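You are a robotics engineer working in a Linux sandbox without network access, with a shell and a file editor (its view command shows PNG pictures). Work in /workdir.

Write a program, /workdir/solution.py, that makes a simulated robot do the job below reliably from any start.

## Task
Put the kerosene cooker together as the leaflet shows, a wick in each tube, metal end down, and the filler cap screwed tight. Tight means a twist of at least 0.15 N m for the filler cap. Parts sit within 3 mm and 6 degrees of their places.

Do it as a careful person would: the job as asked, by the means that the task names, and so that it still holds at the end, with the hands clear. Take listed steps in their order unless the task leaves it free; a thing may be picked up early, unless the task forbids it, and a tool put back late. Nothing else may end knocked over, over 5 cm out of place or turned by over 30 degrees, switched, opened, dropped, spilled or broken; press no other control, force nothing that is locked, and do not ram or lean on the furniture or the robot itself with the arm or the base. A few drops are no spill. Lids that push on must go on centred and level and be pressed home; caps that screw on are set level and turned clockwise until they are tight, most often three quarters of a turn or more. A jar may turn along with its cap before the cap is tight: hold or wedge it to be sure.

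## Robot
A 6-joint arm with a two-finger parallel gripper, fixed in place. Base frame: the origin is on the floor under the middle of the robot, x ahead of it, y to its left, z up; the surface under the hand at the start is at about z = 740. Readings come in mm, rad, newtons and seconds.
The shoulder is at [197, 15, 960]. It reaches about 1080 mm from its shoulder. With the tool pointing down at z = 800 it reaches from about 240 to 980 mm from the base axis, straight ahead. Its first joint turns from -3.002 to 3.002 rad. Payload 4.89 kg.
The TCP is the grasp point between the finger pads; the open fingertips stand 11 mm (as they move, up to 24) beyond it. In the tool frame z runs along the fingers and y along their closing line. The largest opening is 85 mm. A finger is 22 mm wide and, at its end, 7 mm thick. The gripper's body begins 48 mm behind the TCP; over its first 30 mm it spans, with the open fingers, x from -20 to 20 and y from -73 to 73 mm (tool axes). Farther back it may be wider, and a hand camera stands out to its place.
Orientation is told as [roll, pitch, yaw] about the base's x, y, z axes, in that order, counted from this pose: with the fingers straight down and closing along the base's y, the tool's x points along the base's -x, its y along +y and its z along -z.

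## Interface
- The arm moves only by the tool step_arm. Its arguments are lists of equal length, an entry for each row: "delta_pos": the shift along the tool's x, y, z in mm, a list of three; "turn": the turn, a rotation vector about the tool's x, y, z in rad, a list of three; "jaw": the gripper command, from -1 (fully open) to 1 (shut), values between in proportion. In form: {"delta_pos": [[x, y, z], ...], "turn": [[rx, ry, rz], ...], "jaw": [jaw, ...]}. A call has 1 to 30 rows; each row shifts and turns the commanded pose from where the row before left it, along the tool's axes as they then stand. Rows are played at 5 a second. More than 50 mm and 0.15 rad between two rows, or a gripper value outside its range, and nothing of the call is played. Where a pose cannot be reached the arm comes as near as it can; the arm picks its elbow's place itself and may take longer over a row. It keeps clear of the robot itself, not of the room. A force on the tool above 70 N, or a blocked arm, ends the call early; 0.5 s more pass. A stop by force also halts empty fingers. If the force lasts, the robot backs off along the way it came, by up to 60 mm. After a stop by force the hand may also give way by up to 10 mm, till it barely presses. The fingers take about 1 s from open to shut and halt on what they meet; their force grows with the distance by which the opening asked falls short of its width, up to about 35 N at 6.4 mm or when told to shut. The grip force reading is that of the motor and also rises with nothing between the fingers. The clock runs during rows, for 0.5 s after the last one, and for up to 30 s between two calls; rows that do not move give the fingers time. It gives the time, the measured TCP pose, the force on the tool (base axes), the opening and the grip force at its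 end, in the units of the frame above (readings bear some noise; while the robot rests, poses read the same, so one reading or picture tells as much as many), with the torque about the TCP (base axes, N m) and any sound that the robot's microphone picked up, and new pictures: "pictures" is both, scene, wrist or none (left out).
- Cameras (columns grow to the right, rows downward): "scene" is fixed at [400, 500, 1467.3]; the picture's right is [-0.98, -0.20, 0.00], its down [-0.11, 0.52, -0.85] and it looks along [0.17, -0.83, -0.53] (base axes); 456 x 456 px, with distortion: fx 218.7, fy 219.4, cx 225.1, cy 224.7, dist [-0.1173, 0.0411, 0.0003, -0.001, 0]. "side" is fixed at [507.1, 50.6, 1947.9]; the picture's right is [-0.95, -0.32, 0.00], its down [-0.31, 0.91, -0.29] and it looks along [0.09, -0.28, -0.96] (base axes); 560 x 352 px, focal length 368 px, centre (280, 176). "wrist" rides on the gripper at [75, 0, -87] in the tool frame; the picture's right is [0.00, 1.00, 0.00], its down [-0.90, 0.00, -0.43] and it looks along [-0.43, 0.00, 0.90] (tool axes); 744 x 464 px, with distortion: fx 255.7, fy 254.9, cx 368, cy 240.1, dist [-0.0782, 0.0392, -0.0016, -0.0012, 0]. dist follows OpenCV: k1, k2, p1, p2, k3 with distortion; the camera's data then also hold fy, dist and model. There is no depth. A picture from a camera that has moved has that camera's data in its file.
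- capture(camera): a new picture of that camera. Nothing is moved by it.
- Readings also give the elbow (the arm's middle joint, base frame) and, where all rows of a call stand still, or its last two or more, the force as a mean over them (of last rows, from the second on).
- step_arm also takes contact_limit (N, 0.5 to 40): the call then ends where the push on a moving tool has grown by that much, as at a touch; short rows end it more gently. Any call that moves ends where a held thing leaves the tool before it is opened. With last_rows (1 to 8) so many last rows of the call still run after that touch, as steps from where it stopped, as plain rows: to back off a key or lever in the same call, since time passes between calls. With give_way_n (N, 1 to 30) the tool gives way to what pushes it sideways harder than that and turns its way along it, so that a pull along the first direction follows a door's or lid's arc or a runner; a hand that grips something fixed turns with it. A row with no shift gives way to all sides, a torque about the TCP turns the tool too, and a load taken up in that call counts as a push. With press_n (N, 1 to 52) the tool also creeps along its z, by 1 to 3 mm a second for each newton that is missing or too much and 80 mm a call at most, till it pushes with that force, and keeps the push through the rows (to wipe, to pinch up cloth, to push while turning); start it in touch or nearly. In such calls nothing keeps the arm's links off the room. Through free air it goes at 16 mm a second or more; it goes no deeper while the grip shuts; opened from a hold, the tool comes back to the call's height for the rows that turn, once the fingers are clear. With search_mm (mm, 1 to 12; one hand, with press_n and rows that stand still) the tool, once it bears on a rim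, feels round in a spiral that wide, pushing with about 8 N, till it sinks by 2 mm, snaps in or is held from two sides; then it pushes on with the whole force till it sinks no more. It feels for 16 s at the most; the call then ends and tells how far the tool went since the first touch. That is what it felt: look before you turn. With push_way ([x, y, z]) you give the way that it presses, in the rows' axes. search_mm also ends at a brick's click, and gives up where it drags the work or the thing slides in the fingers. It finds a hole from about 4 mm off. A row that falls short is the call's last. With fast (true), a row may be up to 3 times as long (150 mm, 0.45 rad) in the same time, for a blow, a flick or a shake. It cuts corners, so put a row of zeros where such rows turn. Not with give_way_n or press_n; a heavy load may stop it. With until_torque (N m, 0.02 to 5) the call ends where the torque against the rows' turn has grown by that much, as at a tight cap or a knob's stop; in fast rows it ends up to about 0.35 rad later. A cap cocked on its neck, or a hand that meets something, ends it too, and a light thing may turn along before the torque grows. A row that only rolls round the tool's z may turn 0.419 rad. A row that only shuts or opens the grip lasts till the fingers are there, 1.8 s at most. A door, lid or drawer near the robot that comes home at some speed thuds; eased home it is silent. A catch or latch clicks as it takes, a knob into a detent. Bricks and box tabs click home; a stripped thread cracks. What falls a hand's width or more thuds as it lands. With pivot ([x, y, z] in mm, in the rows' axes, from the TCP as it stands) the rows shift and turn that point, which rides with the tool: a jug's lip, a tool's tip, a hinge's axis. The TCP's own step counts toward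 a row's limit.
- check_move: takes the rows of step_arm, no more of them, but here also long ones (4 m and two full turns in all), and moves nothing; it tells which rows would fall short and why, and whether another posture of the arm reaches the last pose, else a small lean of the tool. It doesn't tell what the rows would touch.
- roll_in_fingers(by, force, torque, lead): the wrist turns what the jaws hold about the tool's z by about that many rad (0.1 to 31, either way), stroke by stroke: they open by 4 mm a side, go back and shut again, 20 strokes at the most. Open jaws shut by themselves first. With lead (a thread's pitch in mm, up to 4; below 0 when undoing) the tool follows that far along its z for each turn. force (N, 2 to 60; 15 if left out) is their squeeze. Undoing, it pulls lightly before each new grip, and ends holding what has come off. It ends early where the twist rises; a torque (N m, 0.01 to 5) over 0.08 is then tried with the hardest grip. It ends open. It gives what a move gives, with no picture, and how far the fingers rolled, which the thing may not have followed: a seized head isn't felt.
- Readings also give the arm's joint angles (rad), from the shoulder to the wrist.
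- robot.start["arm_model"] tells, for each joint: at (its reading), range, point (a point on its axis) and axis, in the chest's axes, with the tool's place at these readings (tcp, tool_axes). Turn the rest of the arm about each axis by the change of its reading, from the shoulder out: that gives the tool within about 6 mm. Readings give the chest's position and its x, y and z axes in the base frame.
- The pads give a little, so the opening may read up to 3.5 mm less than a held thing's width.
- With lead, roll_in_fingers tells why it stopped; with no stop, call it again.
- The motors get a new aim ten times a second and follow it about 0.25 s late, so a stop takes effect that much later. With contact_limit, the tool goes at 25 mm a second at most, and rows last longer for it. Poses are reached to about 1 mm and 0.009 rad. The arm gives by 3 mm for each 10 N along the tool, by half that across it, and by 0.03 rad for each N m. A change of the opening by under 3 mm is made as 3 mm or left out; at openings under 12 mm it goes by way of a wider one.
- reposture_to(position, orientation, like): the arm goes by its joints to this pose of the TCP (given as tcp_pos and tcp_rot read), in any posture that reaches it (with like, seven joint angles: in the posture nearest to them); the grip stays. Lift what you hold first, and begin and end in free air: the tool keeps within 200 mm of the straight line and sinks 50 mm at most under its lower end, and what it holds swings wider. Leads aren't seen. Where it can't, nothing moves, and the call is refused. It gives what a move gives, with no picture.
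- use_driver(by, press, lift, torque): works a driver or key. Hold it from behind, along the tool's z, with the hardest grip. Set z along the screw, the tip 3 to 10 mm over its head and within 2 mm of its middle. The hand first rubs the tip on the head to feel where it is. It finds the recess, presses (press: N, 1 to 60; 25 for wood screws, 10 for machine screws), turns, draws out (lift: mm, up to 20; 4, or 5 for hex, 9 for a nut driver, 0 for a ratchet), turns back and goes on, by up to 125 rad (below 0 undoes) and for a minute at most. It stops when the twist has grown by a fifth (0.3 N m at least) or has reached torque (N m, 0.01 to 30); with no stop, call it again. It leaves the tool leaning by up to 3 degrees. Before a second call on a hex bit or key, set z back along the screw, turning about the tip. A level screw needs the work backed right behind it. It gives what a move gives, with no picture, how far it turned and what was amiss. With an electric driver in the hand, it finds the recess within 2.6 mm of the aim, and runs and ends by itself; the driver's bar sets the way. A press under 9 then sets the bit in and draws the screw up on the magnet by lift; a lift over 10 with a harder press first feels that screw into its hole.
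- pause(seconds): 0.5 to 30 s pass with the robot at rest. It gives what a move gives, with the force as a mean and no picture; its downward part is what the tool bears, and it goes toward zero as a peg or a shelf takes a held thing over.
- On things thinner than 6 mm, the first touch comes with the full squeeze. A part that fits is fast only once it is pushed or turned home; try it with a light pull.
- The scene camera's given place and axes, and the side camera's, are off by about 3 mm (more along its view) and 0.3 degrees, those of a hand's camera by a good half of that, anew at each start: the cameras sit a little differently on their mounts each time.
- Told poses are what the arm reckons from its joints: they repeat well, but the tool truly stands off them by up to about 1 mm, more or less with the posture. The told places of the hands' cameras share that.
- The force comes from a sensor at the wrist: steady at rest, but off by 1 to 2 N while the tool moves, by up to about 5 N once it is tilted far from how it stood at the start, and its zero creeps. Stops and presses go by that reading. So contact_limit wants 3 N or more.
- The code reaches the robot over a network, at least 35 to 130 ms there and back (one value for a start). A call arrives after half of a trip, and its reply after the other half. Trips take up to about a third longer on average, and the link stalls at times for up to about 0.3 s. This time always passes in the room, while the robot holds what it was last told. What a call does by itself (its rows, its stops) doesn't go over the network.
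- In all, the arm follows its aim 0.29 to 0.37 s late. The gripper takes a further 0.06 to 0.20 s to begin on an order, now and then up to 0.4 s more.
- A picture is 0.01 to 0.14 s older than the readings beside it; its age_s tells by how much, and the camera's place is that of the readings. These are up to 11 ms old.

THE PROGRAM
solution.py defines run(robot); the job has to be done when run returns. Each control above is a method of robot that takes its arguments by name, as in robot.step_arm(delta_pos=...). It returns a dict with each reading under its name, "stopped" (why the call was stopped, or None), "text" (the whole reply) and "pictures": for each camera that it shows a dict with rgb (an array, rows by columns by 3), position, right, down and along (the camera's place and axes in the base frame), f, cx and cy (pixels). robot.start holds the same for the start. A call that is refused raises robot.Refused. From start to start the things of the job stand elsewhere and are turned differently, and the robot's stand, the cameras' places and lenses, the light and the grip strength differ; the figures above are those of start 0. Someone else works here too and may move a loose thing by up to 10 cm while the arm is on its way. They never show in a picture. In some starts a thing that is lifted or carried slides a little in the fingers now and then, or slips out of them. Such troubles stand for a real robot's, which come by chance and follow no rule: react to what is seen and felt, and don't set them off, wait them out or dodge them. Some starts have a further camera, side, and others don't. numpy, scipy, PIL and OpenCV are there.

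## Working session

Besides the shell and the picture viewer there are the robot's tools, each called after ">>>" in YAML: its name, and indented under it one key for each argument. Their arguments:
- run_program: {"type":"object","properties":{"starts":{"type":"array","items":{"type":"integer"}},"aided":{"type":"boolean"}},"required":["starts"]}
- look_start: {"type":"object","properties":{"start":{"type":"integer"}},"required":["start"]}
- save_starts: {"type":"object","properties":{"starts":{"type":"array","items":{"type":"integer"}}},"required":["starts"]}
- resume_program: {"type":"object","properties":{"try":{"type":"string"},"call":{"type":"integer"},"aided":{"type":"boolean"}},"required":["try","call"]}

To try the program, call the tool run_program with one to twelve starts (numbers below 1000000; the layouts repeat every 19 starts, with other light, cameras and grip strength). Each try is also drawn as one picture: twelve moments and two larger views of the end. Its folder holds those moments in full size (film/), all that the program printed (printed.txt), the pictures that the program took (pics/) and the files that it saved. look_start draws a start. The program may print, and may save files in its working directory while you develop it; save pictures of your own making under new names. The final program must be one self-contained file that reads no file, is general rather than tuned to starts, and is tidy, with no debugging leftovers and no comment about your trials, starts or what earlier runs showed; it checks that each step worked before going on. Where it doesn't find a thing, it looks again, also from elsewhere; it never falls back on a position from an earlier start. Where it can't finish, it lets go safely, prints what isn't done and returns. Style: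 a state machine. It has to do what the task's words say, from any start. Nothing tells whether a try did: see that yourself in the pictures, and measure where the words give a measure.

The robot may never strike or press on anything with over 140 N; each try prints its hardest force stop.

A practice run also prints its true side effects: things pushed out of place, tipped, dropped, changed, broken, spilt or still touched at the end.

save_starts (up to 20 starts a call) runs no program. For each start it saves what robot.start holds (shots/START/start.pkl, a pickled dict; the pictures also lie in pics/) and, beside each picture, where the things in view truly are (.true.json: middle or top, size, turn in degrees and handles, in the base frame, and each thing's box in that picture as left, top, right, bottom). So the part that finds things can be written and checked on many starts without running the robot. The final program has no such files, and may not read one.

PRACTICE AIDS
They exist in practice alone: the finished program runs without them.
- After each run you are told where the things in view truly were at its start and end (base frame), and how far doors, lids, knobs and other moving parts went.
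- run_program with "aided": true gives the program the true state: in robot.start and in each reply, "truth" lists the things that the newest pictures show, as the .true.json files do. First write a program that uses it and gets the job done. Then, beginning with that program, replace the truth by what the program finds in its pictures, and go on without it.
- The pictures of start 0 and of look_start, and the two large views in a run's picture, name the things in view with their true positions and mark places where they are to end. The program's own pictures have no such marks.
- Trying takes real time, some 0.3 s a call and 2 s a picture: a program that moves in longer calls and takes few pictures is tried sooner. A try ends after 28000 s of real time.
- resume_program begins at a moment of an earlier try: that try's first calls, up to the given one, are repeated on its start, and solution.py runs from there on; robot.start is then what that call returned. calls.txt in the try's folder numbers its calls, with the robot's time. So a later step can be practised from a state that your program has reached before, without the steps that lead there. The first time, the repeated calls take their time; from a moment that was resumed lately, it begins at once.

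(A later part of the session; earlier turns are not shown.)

View /tmp/a.png

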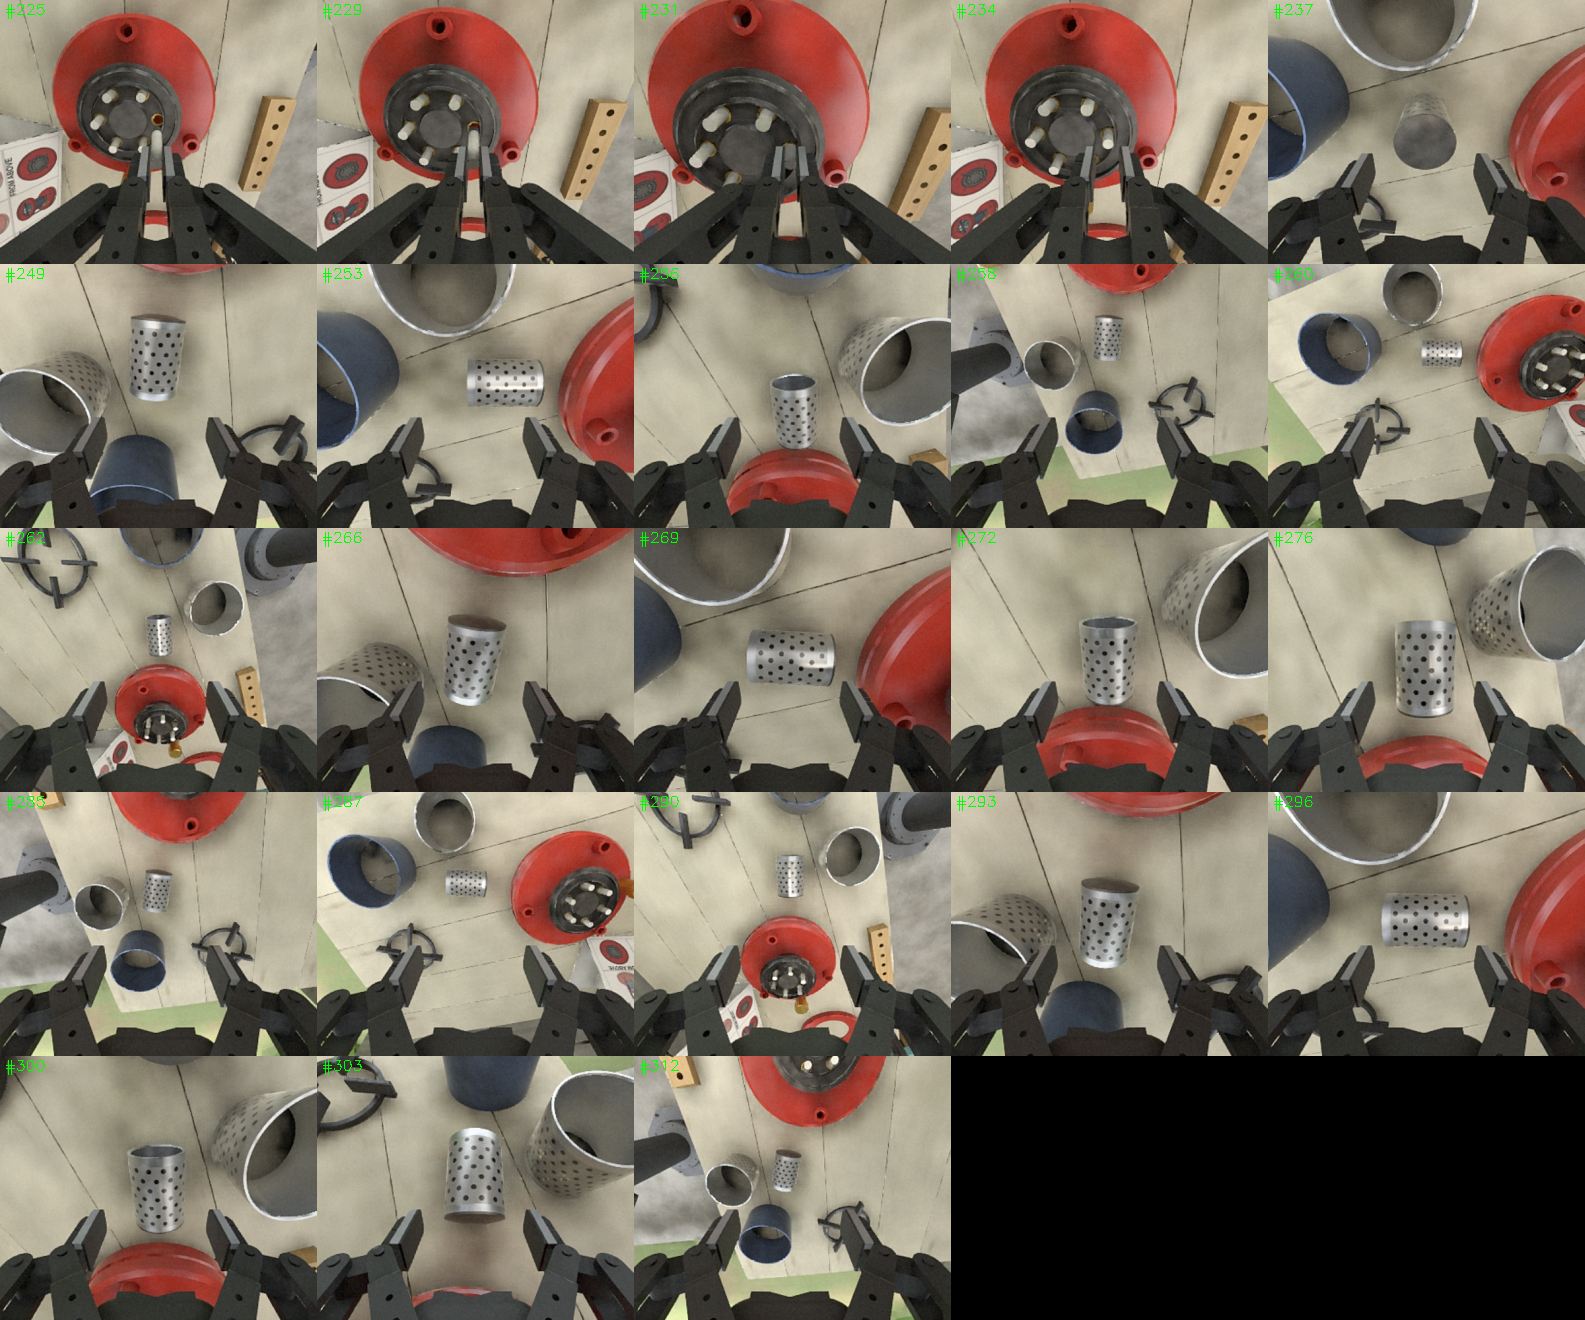

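```bash
cd /workdir && wc src/* && grep -n "^class \|    def " src/*bench*.py src/g_job.py | cut -c1-130
```

```text
  137   578  4336 src/a_geometry.py
  161   919  7738 src/b_arm.py
  224  1390 11327 src/c_vision.py
  350  2129 16618 src/d_parts.py
  248  1615 13253 src/e_bench.py
  195  1297 10331 src/f_search.py
  600  3086 29259 src/g_job.py
 1915 11014 92862 total
src/e_bench.py:19:class Bench:
src/e_bench.py:22:    def __init__(self, arm):
src/e_bench.py:27:    def mark_ground(self):
src/e_bench.py:31:    def on_ground(self, place):
src/e_bench.py:34:    def others(self, thing):
src/e_bench.py:37:    def loose(self, kind):
src/e_bench.py:40:    def standing(self):
src/e_bench.py:44:    def tried(self, tool):
src/e_bench.py:49:    def top(self, things):
src/e_bench.py:52:    def hover(self, part, seat):
src/e_bench.py:57:    def gaps(self, tools, cloud, without):
src/e_bench.py:71:    def costs(self, tools, part, held, opening, least_rise):
src/e_bench.py:89:    def seat_costs(self, part, seats, held):
src/e_bench.py:102:    def choose_grip(self, part, seat):
src/e_bench.py:118:    def free_places(self, part, count=5):
src/e_bench.py:128:    def turning_costs(self, part, poses, grip):
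src/e_bench.py:139:    def way_to_turn(self, part):
src/e_bench.py:156:    def over_neck(self):
src/e_bench.py:163:    def awkwardness(self, thing):
src/e_bench.py:174:    def pulls(self, thing):
src/e_bench.py:185:    def hooks(self, thing, pull):
src/e_bench.py:202:    def way_to_draw(self, thing):
src/e_bench.py:224:    def safe_height(self, tool, cloud, without):
src/e_bench.py:228:    def within_reach(self, tool):
src/e_bench.py:238:    def way_up(self, tool, z):
src/g_job.py:17:class Job:
src/g_job.py:20:    def __init__(self, robot):
src/g_job.py:36:    def run(self):
src/g_job.py:46:    def look(self):
src/g_job.py:51:    def travel(self, goal):
src/g_job.py:65:    def look_from(self, place, height, yaw):
src/g_job.py:77:    def look_around(self, place, height=300):
src/g_job.py:80:    def sweep(self, stations):
src/g_job.py:84:    def chart(self, views, places, margin):
src/g_job.py:87:    def lost_hold(self):
src/g_job.py:90:    def setback(self, trouble, state):
src/g_job.py:97:    def out_of_reach(self, thing):
src/g_job.py:101:    def seek(self, thing, *leads):
src/g_job.py:106:    def seek_round_hand(self, thing):
src/g_job.py:111:    def tank_moved(self):
src/g_job.py:114:    def interrupted(self):
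src/g_job.py:120:    def resume(self):
src/g_job.py:130:    def survey(self):
src/g_job.py:147:    def calibrate(self):
src/g_job.py:167:    def take_stock(self):
src/g_job.py:192:    def choose(self):
src/g_job.py:216:    def plan_turn(self):
src/g_job.py:224:    def stood_off(self, tool):
src/g_job.py:230:    def approach(self):
src/g_job.py:236:    def locate(self):
src/g_job.py:246:    def grasp(self):
src/g_job.py:281:    def over_seat(self, height):
src/g_job.py:285:    def off_seat(self):
src/g_job.py:289:    def carry(self):
src/g_job.py:301:    def measure_hold(self, view):
src/g_job.py:316:        def merit(fit):
src/g_job.py:326:    def measure_tank(self, view):
src/g_job.py:339:    def aim(self):
src/g_job.py:356:    def insert(self):
src/g_job.py:369:    def confirm(self):
src/g_job.py:387:    def withdraw(self):
src/g_job.py:394:    def release(self):
src/g_job.py:402:    def back_off(self):
src/g_job.py:406:    def seated(self, views):
src/g_job.py:413:    def check(self):
src/g_job.py:425:    def tick_off(self):
src/g_job.py:432:    def screw(self):
src/g_job.py:462:    def review(self):
src/g_job.py:475:    def search(self):
src/g_job.py:489:        def scenery(pose):
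src/g_job.py:498:    def inspect(self):
src/g_job.py:515:    def draw_in(self):
src/g_job.py:530:    def retake(self):
src/g_job.py:547:    def recover(self):
src/g_job.py:556:    def set_down(self):
src/g_job.py:561:    def lower_to_rest(self):
src/g_job.py:578:    def give_up(self):
src/g_job.py:587:    def retreat(self):
src/g_job.py:592:    def report(self):
```

```bash
cd /workdir && cat src/e_bench.py
```

```text
# ---------------------------------------------------------------- the bench and moves over it

WRIST_RADIUS = 55.0
STANDOFF = 45.0     # from this far off, a leaning hand goes for a fallen part along its fingers
AWKWARD = 100.0     # the cost of a grip from which the wrist may brush a leg
HOOK_PLAY = 8.0


def spun(pose, kind):
    """The poses in which a part looks the same as in this one."""
    return [pose * upright(np.zeros(3), 2 * np.pi * k / kind.turns) for k in range(kind.turns)]


def hover_over(kind, grip):
    """How far the hand stands over its grip while it looks at the part."""
    return kind.height + 20 - grip.at(tip_reach(kind.width) * Z)[2]


class Bench:
    """Where everything stands, and the choice of grips and ways that keep clear of it."""

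    def __init__(self, arm):
        self.arm, self.things, self.tank = arm, [], None
        self.ground = None      # the outline of where things stood: there the table is sure to be
        self.blocked = []       # tool poses from which the work on the present part came to nothing

    def mark_ground(self):
        points = np.vstack([t.pose.at(t.kind.points()) for t in self.things])
        self.ground = cv2.convexHull(points[:, :2].astype(np.float32))

    def on_ground(self, place):
        return cv2.pointPolygonTest(self.ground, tuple(place[:2]), True) > 30

    def others(self, thing):
        return [t for t in self.things if t is not thing and t.base is not thing]

    def loose(self, kind):
        return [t for t in self.things if t.kind is kind and t.base is not self.tank]

    def standing(self):
        """The things that stand upright on the table itself."""
        return [t for t in self.things if not (t.base or t.perched or t.pose.tumbled)]

    def tried(self, tool):
        """Whether the hand was blocked at about this place, turned about this way."""
        return any(apart(tool.p, pose.p) < 80 and np.linalg.norm(turn_vector(pose.R.T @ tool.R)) < 0.6
                   for pose in self.blocked)

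    def top(self, things):
        return max([t.pose.p[2] + t.kind.height for t in things] + [TABLE])

    def hover(self, part, seat):
        """The height over its seat at which a part is clear of all that the tank carries."""
        top = self.top([self.tank] + self.tank.riders)
        return max(part.kind.entry + 14, top + 10 - self.tank.pose.at(seat.p)[2])

    def gaps(self, tools, cloud, without):
        """For each tool pose, the distance of the cloud and the wrist from each thing."""
        points = np.array([tool.at(cloud) for tool in tools])
        wrists = np.array([self.arm.posture(tool).wrist for tool in tools])
        gaps = [np.minimum((points[..., 2] + 12 * (cloud[:, 2] > -30)).min(1),
                           wrists[..., 2].min(1) - WRIST_RADIUS) - TABLE]
        for thing in self.others(without):
            near = apart(points, thing.pose.p) < thing.kind.radius + 45 + 160 * thing.pose.tilt
            hand = np.full(near.shape, 45.0)
            hand[near] = from_drums(thing.pose.local(points[near]), thing.kind.drums)
            wrist = from_drums(thing.pose.local(wrists), thing.kind.drums) - WRIST_RADIUS
            gaps.append(np.minimum(hand.min(1), wrist.min(1)))
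        return np.array(gaps).T

    def costs(self, tools, part, held, opening, least_rise):
        """How awkward each tool pose is, and the way up from it with the part in hand."""
        costs, hand = np.full(len(tools), np.inf), hand_points(opening)
        able = [k for k, tool in enumerate(tools)
                if self.arm.reaches(tool) and self.arm.reaches(tool.shifted(least_rise * Z))]
        if able:
            load = np.vstack([hand, held.at(part.kind.points())])
            gaps = self.gaps([tools[k] for k in able], hand, part)
            gaps = np.minimum(gaps, self.gaps([tools[k].shifted(least_rise * Z) for k in able], hand, part))
            ways = [self.way_up(tools[k], self.safe_height(tools[k], load, part)) for k in able]
            for share in (0.15, 0.4, 0.7):
                poses = [low.shifted(share * (top.p - low.p)) for low, top in ways]
                gaps = np.minimum(gaps, self.gaps(poses, load, part))
            rolls = np.array([self.arm.posture(tools[k]).roll for k in able])
            tried = np.array([self.tried(tools[k]) for k in able])
            costs[able] = (np.maximum(20 - gaps, 0) ** 2).sum(1) + 6 * rolls ** 2 + AWKWARD * tried
        return costs

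    def seat_costs(self, part, seats, held):
        """How awkward it is to set a held part into each of these seats (tank frame)."""
        kind = part.kind
        tools = [self.tank.pose * seat * held.inv() for seat in seats]
        costs = self.costs(tools, part, held, kind.release, kind.entry + 14)
        if kind is LEG:
            mouth = self.tank.pose.at(seats[0].p + (kind.entry + 1) * Z) + 12 * heading(np.arange(6.0))
            for k, tool in enumerate(tools):
                eye = tool.at(CAMERA_IN_TOOL) + kind.entry * Z
                costs[k] += 100 * any(in_drums(t.pose.local(eye), t.pose.local(mouth), t.kind.drums).any()
                                      for t in self.others(part))
        return costs

    def choose_grip(self, part, seat):
        """The grip that best suits both places, as (cost, the part's pose for it, grip).

        Where there is none, the pose only tells whether the part itself is within reach.
        """
        kind, best = part.kind, (np.inf, None, None)
        poses, seats = spun(part.pose, kind), spun(seat, kind)
        for lean, grip in kind.grips():
            if 100 * abs(lean) < best[0]:
                take = self.costs([pose * grip for pose in poses], part, grip.inv(), kind.opening,
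                                  hover_over(kind, grip))
                cost = 100 * abs(lean) + take.min() + self.seat_costs(part, seats, grip.inv()).min()
                if cost < best[0] or (best[1] is None and take.min() < np.inf):
                    best = cost, poses[take.argmin()], grip
        return best

    def free_places(self, part, count=5):
        """Some places on the table with much room round them, at a handy distance."""
        places = np.array([p for p in [*self.arm.hub[:2], TABLE] + shifts(850, 25) if self.on_ground(p)])
        merit = np.min([apart(places, t.middle) - t.kind.radius for t in self.others(part)], axis=0)
        merit -= 0.2 * np.abs(apart(places, self.arm.hub) - 620)
        for _ in range(count):
            place = places[merit.argmax()]
            merit[apart(places, place) < 80] = -np.inf
            yield place

    def turning_costs(self, part, poses, grip):
        """How awkward it is to come and go along the fingers to a grip on a part at these poses."""
        hand, costs = hand_points(part.kind.opening), np.full(len(poses), np.inf)
        for k, pose in enumerate(poses):
            tools = [pose * grip * Pose(-back * Z) for back in (0, STANDOFF)]
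            if all(self.arm.reaches(tool.shifted(20 * Z)) for tool in tools):
                gaps = self.gaps(tools + [tools[1].shifted(rise * Z) for rise in (40, 90)], hand, part).min(0)
                if gaps.min() > 1:
                    costs[k] = (np.maximum(20 - gaps, 0) ** 2).sum() + 6 * self.arm.posture(tools[0]).roll ** 2
        return costs

    def way_to_turn(self, part):
        """The next step in standing a fallen part up: its pose for it, the grip, and its pose after."""
        kind, tilt, yaws = part.kind, part.pose.tilt, np.arange(8) * np.pi / 4
        poses = [kind.resting(tilt, part.middle, yaw) for yaw in yaws] if tilt > 2.5 else [part.pose]
        places, best = list(self.free_places(part)), (np.inf, None)
        for grip, new_tilt in kind.turning_grips(tilt):
            take = self.turning_costs(part, poses, grip) + 900 * (new_tilt == tilt)
            if take.min() < best[0]:
                rests = [kind.resting(new_tilt, place, yaw) for place in places for yaw in yaws]
                put = take.min() + self.turning_costs(part, rests, grip)
                if new_tilt:
                    put += np.min([self.turning_costs(part, rests, again) + 400 * (last == new_tilt)
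                                   for again, last in kind.turning_grips(new_tilt) if last < tilt], axis=0)
                if put.min() < best[0]:
                    best = put.min(), (poses[take.argmin()], grip, rests[put.argmin()])
        return best[1]

    def over_neck(self):
        """The upright tool that turns the cap, with its last joint wound back; None if out of reach."""
        place = self.tank.pose * CAP.seats[0].shifted(1.5 * Z)
        tools = [pose * next(CAP.grips())[1] for pose in spun(place, CAP)]
        tool = min(tools, key=lambda t: abs(self.arm.posture(t).roll + 2.7))
        return tool if self.arm.reaches(tool.shifted(25 * Z)) else None

    def awkwardness(self, thing):
        """How hard it is to work at the tank, or to take the top ring once the legs are in."""
        distance = apart(thing.pose.p, self.arm.hub)
        if thing is self.tank:
            return 10 * distance * (distance > self.arm.length + self.arm.wrist_link - 125)
        later = Bench(self.arm)
        later.tank = self.tank
        later.things = ([t for t in self.others(thing) if t.kind is not LEG]
                        + [Thing(LEG, self.tank.pose * seat) for seat in LEG.seats])
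        return min(later.choose_grip(thing, RING.seats[0])[0], 10 * distance)

    def pulls(self, thing):
        """Shifts toward the robot, shortest first, that keep a thing among the others but clear of them."""
        inward = bearing(self.arm.hub - thing.pose.p)
        points = np.vstack([t.pose.at(t.kind.points()) for t in self.others(thing)])
        for length in (25, 45, 70, 100, 130):
            for aside in (0, 0.3, -0.3, 0.6, -0.6, 0.9, -0.9, 1.2, -1.2):
                pull = length * heading(inward + aside)
                gaps = [apart(points, thing.pose.p + k * pull).min() - thing.kind.radius for k in (0, 0.5, 1)]
                if min(gaps[1:]) > min(gaps[0] - 1, 12) and self.on_ground(thing.pose.p + pull):
                    yield pull

    def hooks(self, thing, pull):
        """Tool poses and openings with the fingers behind the ring's rim, or round a socket of the tank."""
        if thing is self.tank:
            tips = max(thing.pose.at(SOCKETS), key=lambda p: p @ pull) - 10 * Z
            for lean in (0, 0.25, 0.5):
                axes = pointing(bearing(thing.pose.p - tips), lean)
                yield Pose(tips - axes[:, 2] * tip_reach(20), axes), 40
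        else:
            rim = thing.pose.p + (113 - HOOK_PLAY) * unit(pull)
            for opening, side in product((FULL_OPENING, 55, 28), (-1, 1)):
                tips = rim + opening / 2 * unit(pull) + 10 * Z
                yield Pose(tips + tip_reach(opening) * Z, pointing(bearing(pull) + side * np.pi / 2)), opening
            for lean in (0.2, 0.4, 0.6):
                axes = pointing(bearing(-pull), lean)
                corner = rim - 11 * np.tan(lean) * unit(pull) + 7 * Z
                yield Pose(corner - axes @ (11, 0, tip_reach(16)), axes), 16

    def way_to_draw(self, thing):
        """The shortest pull that makes a thing handy, else the one that helps most; None if none helps.

        It comes with the tool's pose and opening for it.
        """
        if thing.kind not in (RING, TANK) or thing.perched:
            return None
        start, best = thing.pose, (self.awkwardness(thing), None)
        for pull in self.pulls(thing):
            if best[0] < AWKWARD:
                break
            hooks = [(tool, opening) for tool, opening in self.hooks(thing, pull)
                     if self.arm.reaches(tool.shifted(20 * Z))
                     and self.gaps([tool, tool.shifted(pull)], hand_points(opening), thing).min() > 4]
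            if hooks:
                thing.place(start.shifted(0.8 * pull))
                cost = self.awkwardness(thing)
                thing.place(start)
                if cost < max(AWKWARD, best[0] - AWKWARD):
                    best = cost, (pull, *hooks[0])
        return best[1]

    def safe_height(self, tool, cloud, without):
        """The tool's height at which the cloud passes over everything."""
        return self.top(self.others(without)) + 25 - (cloud @ tool.R.T)[:, 2].min()

    def within_reach(self, tool):
        """The tool pose, drawn in toward the robot as far as the arm's length demands."""
        inward = -heading(bearing(tool.p - self.arm.hub))
        for _ in range(30):
            excess = self.arm.posture(tool).span - (self.arm.length - 9)
            if excess <= 0:
                break
            tool = tool.shifted((excess + 1) * inward)
        return tool

    def way_up(self, tool, z):
        """Two waypoints from a tool pose to the height z: straight up, then inward if need be."""
        low, top = tool, Pose([*tool.p[:2], max(z, tool.p[2])], tool.R)
        if self.arm.reaches(top, roll_spare=0):
            return top, top
        for rise in (64, 64, 64, 32, 16, 8, 4):
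            if self.arm.reaches(low.shifted(rise * Z), roll_spare=0):
                low = low.shifted(rise * Z)
        return low, self.within_reach(top)
```

```bash
cd /workdir && sed -n '1,128p;192,300p;460,600p' src/g_job.py
```

```text
# ---------------------------------------------------------------- the job

SWEEPS = [[(540, b, 0) for b in (-65, -40, -15, 10)] + [(800, b, 0) for b in (10, -10, -30, -50)],
          [(760, b, 1.2) for b in (-80, -55, -30, -5, 20, 45)]
          + [(480, b, -1.2) for b in (45, 15, -15, -45, -75)]]
SWEEP_HEIGHT = 330.0
IN_HAND_SLACK = (2.0, 0.5, 0.6, 0.04, 0.015, 0.02)
# How a part may have slid in the fingers (tool axes): across them, or along them within three spans.
SLIDES = [np.array(list(product(xs, np.arange(-2, 2.1, 0.8), zs)))
          for xs, zs in [(np.arange(-12, 12.1, 0.5), [0])]
          + [((-1, 0, 1), np.arange(low, low + 8.6, 0.5)) for low in (-12.5, 4, 12.5)]]
NUDGES = [(0, 0), (0, 0), (0, 0), (3, 0), (-3, 0), (0, 2), (0, -2)]
CAP_PITCH, CAP_TORQUE, CAP_SINKS = 2.3, 0.35, 4.5
MOST_SETBACKS = 16


class Job:
    """The state machine: each state is a method that returns the next one."""

    def __init__(self, robot):
        self.arm = Arm(robot)
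        self.bench = Bench(self.arm)
        self.mount = Pose()              # the camera's true place in the frame of its told one
        self.views, self.sweeps = [], 0  # of the table as it was at first
        self.to_do = list(LEAFLET_ORDER)
        self.part = self.seat = None     # the part in hand or next, and its place on the tank
        self.grip = self.held = None     # the tool in the part's frame; the part in the tool's
        self.rest = None                 # where the part can be set down
        self.turning = False             # whether the grip is one to stand a fallen part up
        self.tight = False
        self.wanted, self.leads, self.searches = None, [], 0
        self.pull = None                 # the way to draw the wanted thing nearer
        self.setbacks = self.misses = 0
        self.trouble = None

    def run(self):
        state, last_resorts = self.survey, {self.give_up: self.retreat, self.retreat: self.report}
        while state:
            try:
                state = state()
            except Exception as error:
                state = last_resorts.get(state) or self.setback(f"a step failed ({error!r})", self.resume)

    # -- moving and looking

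    def look(self):
        if self.held:
            self.part.pose = self.arm.pose * self.held
        return View(self.arm.picture(), self.mount, self.arm.pose, self.arm.width)

    def travel(self, goal):
        """Goes over everything to goal and feels its way down; False if it was stopped."""
        arm, bench = self.arm, self.bench
        cloud, load = hand_points(max(arm.width, arm.opening)), self.part if self.held else None
        if self.held:
            cloud = np.vstack([cloud, self.held.at(self.part.kind.points())])
        z = max(bench.safe_height(pose, cloud, load) for pose in (arm.aim, goal))
        rise, (low, top) = bench.way_up(arm.aim, z), bench.way_up(goal, z)
        pace = 25 if load and load.kind is RING else 40
        way = [*rise, *map(bench.within_reach, arm.line(rise[1], top, pace - 1, 0.125)[:-1]), top]
        if top.p[2] < goal.p[2] + 2:
            return arm.move(*way[:-1], goal, step=pace, rest=2)
        return arm.move(*way, step=pace) and arm.move(low, goal, step=12, rest=2, contact_limit=10)

    def look_from(self, place, height, yaw):
        """A picture from that height over a place, or from as much higher as things demand."""
        bench, lean = self.bench, -np.arcsin(self.arm.pose.R[2, 0]) if self.held else 0.0
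        goal = Pose([*place[:2], TABLE + height], pointing(yaw, lean))
        if self.held:
            cloud = self.held.at(self.part.kind.points())
            goal.p[2] = max(goal.p[2], bench.safe_height(goal, cloud, self.part))
        while bench.gaps([bench.within_reach(goal)], hand_points(self.arm.width), self.part).min() < 15:
            goal.p[2] += 15
        self.travel(bench.within_reach(goal))
        return self.look()

    def look_around(self, place, height=300):
        return [self.look_from(place, height, self.arm.outward(place) + roll) for roll in (-1.5, 0, 1.5)]

    def sweep(self, stations):
        return [self.look_from(self.arm.hub + radius * heading(np.radians(degrees)), SWEEP_HEIGHT,
                               np.radians(degrees) + roll) for radius, degrees, roll in stations]

    def chart(self, views, places, margin):
        return Chart(views, np.min(places, 0) - margin, np.max(places, 0) + margin)

    def lost_hold(self):
        return self.held is not None and (self.arm.let_slip or self.arm.width < self.part.kind.width * 0.4)

    def setback(self, trouble, state):
        """Reports what went wrong and goes on with state, unless too much has."""
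        print(f"Setback: {trouble}.")
        self.log("!! " + trouble)
        self.trouble, self.setbacks = trouble, self.setbacks + 1
        return state if self.setbacks <= MOST_SETBACKS else self.give_up

    def out_of_reach(self, thing):
        self.wanted, self.pull = thing, self.bench.way_to_draw(thing)
        return self.setback(f"the {thing.kind.name} is out of reach", self.draw_in if self.pull else self.give_up)

    def seek(self, thing, *leads):
        """The state that starts a search for a thing, at the leads first."""
        self.wanted, self.leads, self.searches = thing, list(leads), 0
        return self.inspect

    def seek_round_hand(self, thing):
        """The state that starts such a search after a look at what may be in the hand's way."""
        self.seek(thing)
        return self.review

    def tank_moved(self):
        return self.setback("the tank was not where it was seen", self.seek(self.bench.tank))

    def interrupted(self):
        """The state after a move that did not come to its end."""
        if self.lost_hold():
            return self.setback(f"the {self.part.kind.name} slipped out", self.recover)
        return self.setback("the hand met something", self.seek_round_hand(self.bench.tank))

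    def resume(self):
        """The state to go on with after a search."""
        if self.held:
            return self.interrupted() if self.lost_hold() else self.set_down if self.turning else self.carry
        if self.part and self.part.base is self.bench.tank:
            return self.check
        return self.choose if self.bench.ground is not None else self.survey

    # -- taking stock
    def choose(self):
        """Picks the next part, its seat and a grip that suits both."""
        if not self.to_do:
            return self.retreat
        kind, bench, hub = self.to_do[0], self.bench, self.arm.hub
        taken = [t.seat.p for t in bench.tank.riders if t.kind is kind]
        free = [s for s in kind.seats if all(apart(s.p, p) > 10 for p in taken)]
        self.seat = max(free, key=lambda s: apart(bench.tank.pose.at(s.p), hub))
        self.part = min(bench.loose(kind), key=lambda t: (t.base is not None, apart(t.pose.p, hub)))
        self.turning = self.part.pose.tumbled
        if self.turning:
            return self.setback(f"the {kind.name} has fallen over", self.plan_turn)
        if (kind is RING or (kind is LEG and not taken)) and self.setbacks < 4:
            self.wanted = bench.loose(RING)[0]
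            self.pull = bench.way_to_draw(self.wanted)
            if self.pull:
                return self.setback("the top ring is hard to reach", self.draw_in)
        cost, pose, self.grip = bench.choose_grip(self.part, self.seat)
        if np.isinf(cost) or (kind is CAP and not bench.over_neck()):
            return self.out_of_reach(bench.tank if pose else self.part)
        self.part.pose = pose
        self.log("choose " + kind.name, cost=cost, lean=np.arccos(-self.grip.R[2, 2]), roll=self.arm.posture(self.part.pose * self.grip).roll)
        return self.approach

    def plan_turn(self):
        way = self.bench.way_to_turn(self.part)
        if not way:
            return self.give_up
        self.part.pose, self.grip, self.rest = way
        self.log("choose turn", lean=-np.arcsin((way[0] * way[1]).R[2, 0]), tilts=np.degrees([way[0].tilt, way[2].tilt]), rest=way[2].p)
        return self.approach

    def stood_off(self, tool):
        """The tool's pose before it goes for a grip, and after it has let go."""
        if self.turning:
            return tool * Pose(-STANDOFF * Z)
        return tool.shifted(hover_over(self.part.kind, self.grip) * self.part.pose.R[:, 2])

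    def approach(self):
        self.arm.opening = self.part.kind.opening
        if not self.travel(self.stood_off(self.part.pose * self.grip)):
            return self.interrupted()
        return self.grasp if self.part.perched else self.locate

    def locate(self):
        """Measures the part from right before the fingers."""
        part, kind = self.part, self.part.kind
        fit = fit_on_table([self.look()], part, part.pose, self.bench.others(part), shifts(7, 0.7))
        self.log("locate", fit=fit, thing=part)
        if fit.quality < (0.25 if self.turning else 0.35):
            return self.setback(f"the {kind.name} was not where it was seen", self.seek(part.base or part))
        part.pose = fit.pose
        return self.grasp

    def grasp(self):
        arm, part, kind = self.arm, self.part, self.part.kind
        goal = part.pose * self.grip
        over = self.stood_off(goal)
        arm.move(over)
        arm.settle(over, tip_reach(kind.width) * Z)
        arm.feel(goal.p - over.p, 5)
        self.log("down", err=arm.pose.p - goal.p)
        if (kind is RING and not part.perched) or (self.turning and kind in (WICK, LEG)):
            # So little of it stands over the table that the fingertips have to touch that first.
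            arm.feel(-9 * Z, 3, step=1)
            self.log("table")
            arm.move(arm.aim.shifted(Z))
        elif kind is RING:
            arm.feel(-4 * part.pose.R[:, 2], 3, step=1)
        if kind is RING:
            arm.grip(kind.width - 8)
        if np.linalg.norm(arm.pose.p - goal.p) < 6 and arm.width > kind.width - 4:
            arm.grip(0)
        self.log("shut")
        if not max(kind.width - (10 if self.turning else 4), 1) < arm.width < kind.width + 4:
            arm.grip(kind.opening)
            arm.move(over)
            again = self.retake if part.perched else self.seek_round_hand(part.base or part)
            return self.setback(f"the fingers missed the {kind.name}", again)
        self.held = arm.pose.inv() * part.pose
        self.held.p[1] = self.grip.inv().p[1]
        if not self.turning:
            self.rest = upright(next(self.bench.free_places(part)), part.pose.yaw) if part.perched else part.pose
        self.misses, part.handled = 0, True
        part.take_off()
        return self.resume if arm.move(arm.aim.shifted(24 * Z), step=8) else self.interrupted()

    # -- setting it in

    def over_seat(self, height):
        """The tool's pose with the held part that high over its seat."""
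        return (self.bench.tank.pose * self.seat).shifted(height * Z) * self.held.inv()

    def off_seat(self):
        """Where the held part is, seen from its seat."""
        return (self.bench.tank.pose * self.seat).inv() * self.arm.pose * self.held

    def carry(self):
        bench, kind = self.bench, self.part.kind
        seats = spun(self.seat, kind)
        costs = bench.seat_costs(self.part, seats, self.held)
        if np.isinf(costs.min()) or (kind is CAP and not bench.over_neck()):
            return self.setback(f"the {kind.name} cannot be set in with this grip", self.set_down)
        self.seat = seats[np.argmin(costs)]
        low = self.over_seat(kind.entry + 14)
        goal = bench.way_up(low, self.over_seat(bench.hover(self.part, self.seat)).p[2])[0]
        self.log("carry", cost=min(costs), roll=self.arm.posture(goal).roll)
        return self.aim if self.travel(goal) and not self.lost_hold() else self.interrupted()

    # -- when something is amiss

    def review(self):
        """Finds anew the things round the hand that no longer stand where they were seen."""
        bench, spot = self.bench, self.arm.pose
        bench.blocked.append(spot)
        views = self.look_around(spot.p)
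        for thing in bench.standing():
            if thing is not self.wanted and apart(thing.pose.p, spot.p) < 240 + thing.kind.radius:
                pose = self.chart(views, [thing.middle], 130 + thing.kind.radius).find(thing, bench.others(thing))
                self.log("found again " + thing.kind.name, by=pose.p - thing.pose.p if pose else "nothing")
                if pose and apart(pose.p, thing.pose.p) > 6:
                    thing.place(pose)
        return self.inspect

    def search(self):
        """Looks for the wanted thing round its last place, and the next times all over the table."""
        thing, kind, others = self.wanted, self.wanted.kind, self.bench.others(self.wanted)
        if self.searches > len(SWEEPS):
            self.trouble = f"the {kind.name} could not be found"
            return self.give_up
        if self.searches:
            views = self.sweep(SWEEPS[self.searches - 1])
            chart = self.chart(views, [v.tool.p for v in views], 350)
        else:
            views = self.look_around(thing.middle)
            chart = self.chart(views, [thing.middle], 200 + kind.radius)
        self.searches += 1

        def scenery(pose):
            return thing.handled and apart(pose.p, self.rest.p) > 20 and unchanged(self.views, views, thing, pose)

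        least = kind.likeness / (4 if kind.tumbles or self.searches > len(SWEEPS) else 1)
        leads = chart.leads(thing, others, thing.tilts)
        self.log("found leads", likeness=[100 * l for l, _ in leads], old=[int(scenery(p)) for _, p in leads], tilts=[np.degrees(p.tilt) for _, p in leads])
        self.leads = [pose for likeness, pose in leads if likeness > least and not scenery(pose)][:4]
        return self.inspect

    def inspect(self):
        """Follows the next lead; a part that may have fallen over gets a close look."""
        thing, kind = self.wanted, self.wanted.kind
        if not self.leads:
            return self.search
        thing.place(self.leads.pop(0))
        if kind.tumbles:
            top = thing.pose.at(kind.points())[:, 2].max()
            views = self.look_around(thing.middle, top + 45 - TABLE)
            fit = how_it_lies(views, thing, thing.pose, self.bench.others(thing))
            self.log("inspect", fit=fit, thing=thing)
            if fit.quality < 0.35:
                return self.inspect
            thing.place(fit.pose)
        self.log("found " + kind.name, at=thing.pose.p)
        return self.resume

    def draw_in(self):
        """Slides the top ring or the tank nearer to the robot."""
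        arm, thing = self.arm, self.wanted
        (pull, tool, opening), play = self.pull, HOOK_PLAY * (thing.kind is RING)
        arm.opening = opening
        if self.travel(tool):
            if thing.kind is TANK:
                arm.grip(0)
            arm.move(tool.shifted(pull + play * unit(pull)), step=5, contact_limit=25)
            self.log("drawn in", pull=pull)
            arm.grip(opening)
            arm.move(arm.aim.shifted(-play / 2 * unit(pull)))
            thing.place(thing.pose.shifted(pull))
        return self.seek(thing)

    def retake(self):
        """Finds a part that was let go or dropped about its seat, so that it can be taken again."""
        part, kind, others = self.part, self.part.kind, self.bench.others(self.part)
        if not part.base:
            part.put_on(self.bench.tank, self.seat)
        views = self.look_around(part.pose.p, part.pose.p[2] + kind.height + 80 - TABLE)
        fit = fit_perched(views, part, part.pose, others, 20 + kind.radius / 2)
        self.log("retake", fit=fit, thing=part)
        gone = fit.quality < min(kind.shows, 0.3) or gapes(views, part, others)
        if in_place(part, fit) and not gone:
            return self.tick_off
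        part.take_off()
        if gone:
            return self.seek(part)
        part.pose = fit.pose
        return self.choose

    def recover(self):
        """Looks for a part that slipped out of the fingers, first where it would have dropped."""
        part, tank = self.part, self.bench.tank
        part.pose, self.held = self.arm.pose * self.held, None
        self.arm.grip(part.kind.opening)
        if not self.turning and apart(part.pose.p, tank.pose.at(self.seat.p)) < 12 + part.kind.radius / 2:
            return self.retake
        return self.seek(part, self.rest) if apart(part.pose.p, self.rest.p) < 12 else self.seek(part)

    def set_down(self):
        """Sets the held part down: turned if it had fallen over, else where it was taken."""
        self.lower_to_rest()
        return self.interrupted() if self.held else self.seek(self.part, self.rest)

    def lower_to_rest(self):
        arm = self.arm
        if not self.travel(self.rest.shifted(26 * Z) * self.held.inv()):
            return
        self.measure_hold(self.look())
        over = self.rest.shifted(26 * Z) * self.held.inv()
        arm.move(over)
        arm.settle(over, self.held.p)
        arm.feel(-40 * Z, step=2.5)
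        self.log("set down", by=arm.pose.p - over.p)
        if arm.pose.p[2] > over.p[2] - 16 and not self.turning:
            arm.feel_round()
        if not self.lost_hold():
            self.part.pose, self.held = self.rest, None
            arm.grip(self.part.kind.opening)
            self.back_off()

    def give_up(self):
        """Puts down what the hand holds: where it came from, or else on a free place."""
        if self.held and not self.lost_hold():
            self.lower_to_rest()
        if self.held and not self.lost_hold():
            self.rest = self.part.kind.resting(self.rest.tilt, next(self.bench.free_places(self.part)), self.rest.yaw)
            self.lower_to_rest()
        return self.retreat

    def retreat(self):
        arm, bench = self.arm, self.bench
        arm.move(*bench.way_up(arm.aim, max(bench.top(bench.things) + 100, TABLE + SWEEP_HEIGHT)))
        return self.report

    def report(self):
        if self.to_do:
            print(f"Stopped: {self.trouble}. Not put in: {', '.join(kind.name for kind in self.to_do)}.")
        else:
            print("The cooker is put together and its filler cap is tight.")


def run(robot):
    Job(robot).run()
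```

```bash
cd /workdir && sed -n '1,175p' src/d_parts.py; grep -n "def hand_points" -A22 src/b_arm.py
```

```text
# ---------------------------------------------------------------- the parts

TABLE = 740.0
TUBES = [36 * heading(np.radians(30 + 60 * k)) + 96 * Z for k in range(6)]
SOCKETS = [100 * heading(np.radians(60 + 120 * k)) + 75 * Z for k in range(3)]
NECK = np.array([98.0, 0.0, 100.0])
RING_HOLES = [100 * heading(np.radians(60 + 120 * k)) for k in range(3)]
ROUND = 36
SIDE = np.pi / 2


def tank_outline(sketch):
    sketch.rim(121.5, 48.5, -REDDER, side=-1)
    sketch.rim(66, 95, REDDER)
    sketch.rim(10.2, 0, LIGHTER, at=NECK)
    sketch.rim(13.5, 0, ANY, side=-1, at=NECK)
    for socket in SOCKETS:
        sketch.rim(6.9, 0, X, at=socket)
    for tube in TUBES:
        sketch.rim(8, 0.5, -YELLOWER, at=tube)
        sketch.rim(5.55, -0.3, Y, at=tube)


def strainer_outline(sketch):
    sketch.rim(12.8, 29, ANY, side=-1)
    sketch.rim(12.9, 27.2, -YELLOWER, side=1)
    sketch.rim(7.9, 29, ANY)


def cap_outline(tint):
    def outline(sketch):
        sketch.rim(16.4, 17, tint, side=-1)
        sketch.rim(16.1, 17, ANY, side=1)
        sketch.rim(16.9, 0.3, tint, side=1)
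        sketch.flanks(17.1, 2, 14, tint)
    return outline


def wick_outline(sketch):
    sketch.rim(4.9, 62, -Z, side=-1)
    sketch.rim(4.9, 62, ANY, side=1)
    sketch.rim(4.9, 12.5, -LIGHTER, side=1)
    sketch.flanks(4.8, 14, 60, ANY)


def handled_wick_outline(sketch):
    """Between the fingers its top lies in shadow, and its metal end may glint."""
    sketch.rim(4.9, 62, ANY, count=44)
    sketch.rim(4.9, 12.5, -LIGHTER, side=1, count=26)
    sketch.rim(4.7, 0.3, ANY, side=1)
    sketch.flanks(4.8, 14, 60, ANY, spacing=5)


def inner_outline(sketch):
    sketch.rim(28, 80.2, ANY, side=-1)
    sketch.rim(28, 78.7, ANY, side=1)


def outer_outline(sketch):
    sketch.rim(48.9, 80, ANY)
    sketch.rim(46.6, 80, LIGHTER)
    sketch.rim(46.6, 0.3, ANY, side=-1)
    sketch.flanks(49, 4, 70, ANY)


def shield_outline(sketch):
    sketch.rim(63.8, 89.7, ANY)
    sketch.rim(61.6, 90, ANY, side=1)
    sketch.rim(64, 0, ANY, side=1)
    sketch.rim(61.4, 0.5, ANY, side=-1)


def leg_outline(sketch):
    sketch.rim(6.8, 142.3, ANY)
    sketch.rim(6.5, 142, ANY, side=1, count=50)
    sketch.rim(11.9, 19.5, ANY)
    sketch.flanks(6.5, 32, 138, ANY)
    sketch.rim(4, 142, ANY, side=1, count=30)
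    sketch.flanks(4, 142.5, 149.5, ANY, spacing=0.6)
    sketch.flanks(4, 150, 155.5, ANY, taper=-0.46, spacing=0.6)
    sketch.rim(1.5, 155.5, ANY, side=-1, count=10)


def ring_outline(sketch):
    sketch.rim(68, 3, REDDER, side=1)
    sketch.rim(68, 1, REDDER, side=-1)
    sketch.rim(117.2, 18, -REDDER, side=-1)
    sketch.rim(117.2, 0, -REDDER, side=1)
    for hole in RING_HOLES:
        sketch.rim(5, 3, REDDER, at=hole)


def grate_outline(sketch):
    for radius, tint, top_side in ((67, X, -1), (60, ANY, 1)):
        sketch.rim(radius, 10.6, tint, side=top_side)
        sketch.rim(radius, 0, tint, side=-top_side)
    for k in range(4):
        along, across = heading(k * np.pi / 2), heading((k + 1) * np.pi / 2)
        for z, side in ((28, -1), (11.5, 1)):
            for sign in (-1, 1):
                face = z * Z + sign * 3.5 * across
                sketch.line(face + 28 * along, face + 54 * along, sign * across, X, side)
                sketch.line(face + 72 * along, face + 85 * along, sign * across, X, side)
            for sign, radius in ((-1, 25.5), (1, 87.7)):
                end = z * Z + radius * along
                sketch.line(end - 2 * across, end + 2 * across, sign * along, X, side)


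def block_outline(length, width, height):
    def outline(sketch):
        for out, along, reach, span in ((X, Y, length, width), (Y, X, width, length)):
            for sign in (-1, 1):
                for z, side in ((height, -1), (0, 1)):
                    middle = sign * reach / 2 * out + z * Z
                    sketch.line(middle - (span / 2 - 2) * along, middle + (span / 2 - 2) * along,
                                sign * out, -YELLOWER, side)
    return outline


def cylinders(*pieces):
    """The outline of a part that lies on its side or stands on its head."""
    def outline(sketch):
        for piece in pieces:
            sketch.cylinder(*piece)
    return outline


def open_below(mottle):
    """Votes on whether a hollow part is the right way round: only its inside is more finely mottled than that."""
    def votes(view, kind, pose, blockers):
        line = np.linspace(-0.8, 0.8, 41) * kind.radius
        square = line[:, None, None] * X + line[:, None] * Y
        disc = apart(square, Z) < 0.75 * kind.radius
        for z, end in ((0, -1), (kind.height, 1)):
            points = pose.at(square + z * Z)
            faces_eye = end * unit(view.camera.p - pose.at(z * Z)) @ pose.R[:, 2] > 0.08
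            if faces_eye and view.sees(points[disc], blockers).mean() > 0.95:
                grey = view.colours(view.project(points)).mean(-1)
                fine = cv2.GaussianBlur(grey, (0, 0), 0.8) - cv2.GaussianBlur(grey, (0, 0), 2.5)
                yield end * np.log(mottle * grey[disc].mean() / (fine[disc].std() + 1e-3)) / 0.4
    return votes


def steel_below(view, kind, pose, blockers):
    """Votes on whether a wick is the right way round: its metal end is bluer than its middle."""
    near = kind.radius * heading(bearing(pose.local(view.camera.p)))
    foot, middle, head = (view.shades(pose.at(near + np.arange(z, z + 7)[:, None] * Z), blockers)
                          for z in (3, 28, 52))
    for rgb, sign in ((foot, 1), (head, -1)):
        if len(rgb) and len(middle):
            yield sign * ((unit(middle.mean(0)) - unit(rgb.mean(0))) @ YELLOWER - 0.025) / 0.025


@dataclass(eq=False)
class Kind:
    """What is known of a kind of part: its looks and bulk, how to hold it, where it goes."""
    name: str
    outline: object
    drums: list
    turns: int = ROUND          # the turns about its axis in which it looks the same
    likeness: float = 0.16      # the least evidence on which a search takes something for it
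    handled_outline: object = None      # suits it better once it has been taken up
    sway: float = 0.0           # how far it may lean where it stands
    tumbles: tuple = ()         # the tilts at which it can come to rest after a fall
    tumbled_outline: object = None
    ends: object = None         # tells its ends apart, where its outline hardly does
    pinch: tuple = ()           # where it is held to be stood up again
    holds: tuple = ()           # (place of the fingertips, yaw of the tool) in its frame
    leans: tuple = (0.0,)       # leans of the tool with which it may be held
    width: float = 0.0          # between the fingers
    opening: float = 0.0        # to take it
    release: float = 0.0        # to let it go
    seats: tuple = ()           # its places in the tank's frame
    entry: float = 0.0          # from this height over its seat on, it may touch something
    guided: float = 0.0         # from this height down, it can only slide home
29:def hand_points(opening):
30-    """Points on the hand and its camera, in the tool frame."""
31-    camera = (np.array([40.0, -32, -125]), np.array([100.0, 32, -70]))
32-    clouds = []
33-    for low, high in hand_boxes(opening) + [camera]:
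34-        axes = [np.linspace(a, b, int((b - a) / 13) + 2) for a, b in zip(low, high)]
35-        cloud = np.stack(np.meshgrid(*axes), -1).reshape(-1, 3)
36-        clouds.append(cloud[np.isclose(cloud, low).any(1) | np.isclose(cloud, high).any(1)])
37-    return np.vstack(clouds)
38-
39-
40-class Arm:
41-    """Moves the tool to absolute poses and keeps the newest readings."""
42-
43-    def __init__(self, robot):
44-        self.robot = robot
45-        self.let_slip = False
46-        self._read(robot.start)
47-        self.aim = self.pose
48-        self.opening = self.width if self.reply["grasp_force"] < 10 else 0.0
49-        self._measure_links(robot.start["arm_model"], robot.start["chest position"])
50-
51-    def _measure_links(self, model, chest):
```

```bash
cd /workdir && cat dev.py | head -90; cat dev_drop.py | head -70; cat t_noway.py | head -60
```

```text
import pickle, os, time, builtins
np.set_printoptions(precision=1, suppress=True, linewidth=200)
NAMES = {'stove tank': TANK, 'fuel strainer': STRAINER, 'filler cap': CAP, 'stove wick': WICK, 'inner burner sleeve': INNER,
         'outer burner sleeve': OUTER, 'heat shield': SHIELD, 'stove leg': LEG, 'top ring': RING, 'pot grate': GRATE, 'wick holder': WICK_HOLDER, 'leg holder': LEG_HOLDER}
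KINDS = {k.name: k for k in NAMES.values()}
LOG = []
def note(*a):
    if not LOG: LOG.append(open('log.txt', 'w'))
    LOG[0].write(' '.join(map(str, a)) + '\n'); LOG[0].flush()
class Spy:
    def __init__(s, robot): s.r = robot; s.start = robot.start; s.n = 0; s.truth = robot.start.get('truth', []); s.t = 0; s.Refused = getattr(robot, 'Refused', Exception)
    def __getattr__(s, k):
        def f(**kw):
            r = getattr(s.r, k)(**kw); s.n += 1; s.t = r.get('time_s', s.t)
            if k == 'capture': s.truth = r.get('truth', [])
            if r.get('stopped') and 'force on the tool changed' not in r['stopped'] and 'torque asked' not in r['stopped']: note('   ! call', s.n, k, r['stopped'][:110])
            for key in r:
                if 'out of reach' in key: note('   ! call', s.n, key[:90], str(r[key])[:100])
                if 'sound' in key or 'heard' in key: note('   ! sound', s.n, r[key])
            return r
        return f
class Dev(Job):
    def __init__(s, robot):
        s.spy = Spy(robot); Job.__init__(s, s.spy); s.records = []
    def look(s):
        import sys
        v = Job.look(s); a = s.arm
        s.records.append(dict(n=s.spy.n, by=sys._getframe(1).f_code.co_name, pic=s.pic, tool=(a.pose.p, a.pose.R), width=a.width, truth=s.spy.truth, state=s.dump()))
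        return v
    def dump(s):
        P = lambda p: None if p is None else (p.p.copy(), p.R.copy())
        T = s.bench.things; I = lambda t: T.index(t) if t in T else None
        return dict(things=[(t.kind.name, P(t.pose), P(t.seat), I(t.base)) for t in T], mount=P(s.mount), to_do=[k.name for k in s.to_do], table=TABLE,
                    part=I(s.part), grip=P(s.grip), held=P(s.held), seat=P(s.seat), rest=P(s.rest), turning=s.turning, ground=s.bench.ground, misses=s.misses, tight=s.tight)
    def restore(s, d):
        P = lambda p: None if p is None else Pose(*p)
        T = s.bench.things = [Thing(KINDS[n], P(p)) for n, p, _, _ in d['things']]
        for t, (n, p, seat, base) in zip(T, d['things']):
            if base is not None: t.put_on(T[base], P(seat)); t.pose = P(p)
            if n == 'tank': s.bench.tank = t
        for k in ('mount', 'grip', 'held', 'seat', 'rest'): setattr(s, k, P(d.get(k)))
        s.turning = d.get('turning', False); s.bench.ground = d.get('ground')
        if s.bench.ground is None and T: s.bench.mark_ground()
        s.to_do = [KINDS[n] for n in d['to_do']]; s.misses = d['misses']; s.tight = d.get('tight', False)
        s.part = None if d['part'] is None else T[d['part']]
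    def nearest(s, thing, pose=None):
        c = (pose or thing.pose).at(thing.kind.height / 2 * Z)
        L = [t for t in s.spy.truth if NAMES.get(t['name']) is thing.kind]
        return min(L, key=lambda t: np.linalg.norm(t['centre'] - c)) if L else None
    def log(s, tag, fit=None, thing=None, frame=None, **kw):
        a = s.arm; out = f'{s.spy.n:4d} {s.spy.t:6.1f} {tag}'
        if fit is not None:
            R = frame.R if frame else np.eye(3)
            out += f' q {fit.quality:.2f} n {fit.count} sx {fit.spread[0]:.1f} d {(fit.pose.p - thing.pose.p) @ R} r {np.degrees(turn_vector(fit.pose.R @ thing.pose.R.T)) @ R}'
            t = s.nearest(thing, fit.pose)
            if t: out += f" | true-fit {t['centre'] - fit.pose.at(thing.kind.height / 2 * Z)} tilt {t['tilt']} ({np.degrees(fit.pose.tilt):.1f}) z {t['foot_top_z']}"
        elif not tag.startswith(('choose', 'carry', 'found')):
            out += f" p {a.pose.p} F {a.reply['ft_force']} w {a.width} g {a.reply['grasp_force']}"
        for k, v in kw.items(): out += f' {k} {np.round(v, 2) if not isinstance(v, (str, bool)) else v}'
        note(out)
    def save(s):
        for r in s.records: r['pic'] = {k: v for k, v in r['pic'].items() if k != 'rgb'}
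        pickle.dump(s.records, open('records.pkl', 'wb'))
_picture = Arm.picture
def _keep(arm):
    Dev.pic = _picture(arm); return Dev.pic
Arm.picture = _keep
def run(robot):
    j = Dev(robot)
    try: j.run()
    finally: j.save()


class Drop(Dev):
    """Practice only: lets each part fall once on its way to the tank."""
    ORDER = [STRAINER, CAP, WICK, INNER, OUTER, LEG]
    def __init__(s, robot):
        Dev.__init__(s, robot); s.to_do = list(s.ORDER); s.fallen = []
        s.rng = np.random.default_rng(int(abs(s.arm.pose.p[0]) * 977) % 100000)
    def choose(s):
        s.stuck = s.bench.loose(RING)
        return Dev.choose(s)
    def give_up(s):
        note('GAVE UP', s.trouble)
        if s.held and not s.lost_hold(): s.lower_to_rest()
        if s.part is None or s.part.base or not s.to_do: return s.retreat
        s.held = None; s.bench.things.remove(s.part); s.part = None; s.to_do.pop(0); s.setbacks = 0
        return s.choose
    def screw(s):
        s.tight = True
        return s.tick_off
    def carry(s):
        arm, b, kind = s.arm, s.bench, s.part.kind
        if kind in s.fallen: return Dev.carry(s)
        s.fallen.append(kind)
        c = list(b.free_places(s.part))[s.rng.integers(3)]
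        lean = s.rng.uniform(0.5, 0.9)
        tool = Pose(c + Z * 200, pointing(arm.outward(c) + s.rng.choice([-1.3, 1.3]) + s.rng.uniform(-.4, .4), -lean))
        low = (tool * s.held).at(kind.points())[:, 2].min()
        mid = (tool * s.held).at(kind.height / 2 * Z)
        tool = tool.shifted([*(c - mid)[:2], TABLE + (s.rng.uniform(70, 110) if kind in (CAP, STRAINER) else 25) - low])
        s.travel(tool); arm.grip(85 if kind not in (OUTER, SHIELD) else 60); arm.play([STILL] * 8); arm.let_slip = True
        note('dropped', kind.name, 'at', c, 'lean %.2f' % lean)
        return s.interrupted()
def run(robot):
    j = Drop(robot)
    try: j.run()
    finally: j.save()
from off import *
for run, n in (('022_start110', 85), ('022_start118', 82)):
    R = records(run); r = [r for r in R if r['n'] > n][0] if False else [r for r in R if r['n'] == n][0]
    j, v = at(r); b = j.bench; part = j.part
    t = j.nearest(part); print(run, t['centre'], t['turned'] if 'turned' in t else t)
    views = [at(q)[1] for q in R if n - 8 <= q['n'] <= n][-3:]
    part.pose = how_it_lies(views, part, part.pose, b.others(part)).pose
    print(part.middle, np.degrees(bearing(part.pose.R[:, 2])), np.degrees(part.pose.tilt))
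    hand = hand_points(part.kind.opening)
    for grip, nt in part.kind.turning_grips(part.pose.tilt):
        tools = [part.pose * grip * Pose(-back * Z) for back in (0, STANDOFF)]
        g = b.gaps(tools + [tools[1].shifted(r * Z) for r in (40, 90)], hand, part).min(0)
        names = ['table'] + [t.kind.name for t in b.others(part)]
        print('  new tilt %.2f' % nt, [b.arm.reaches(t.shifted(20 * Z)) for t in tools], 'roll %.2f' % b.arm.posture(tools[0]).roll, [(n, round(x, 1)) for n, x in zip(names, g) if x < 10])
```

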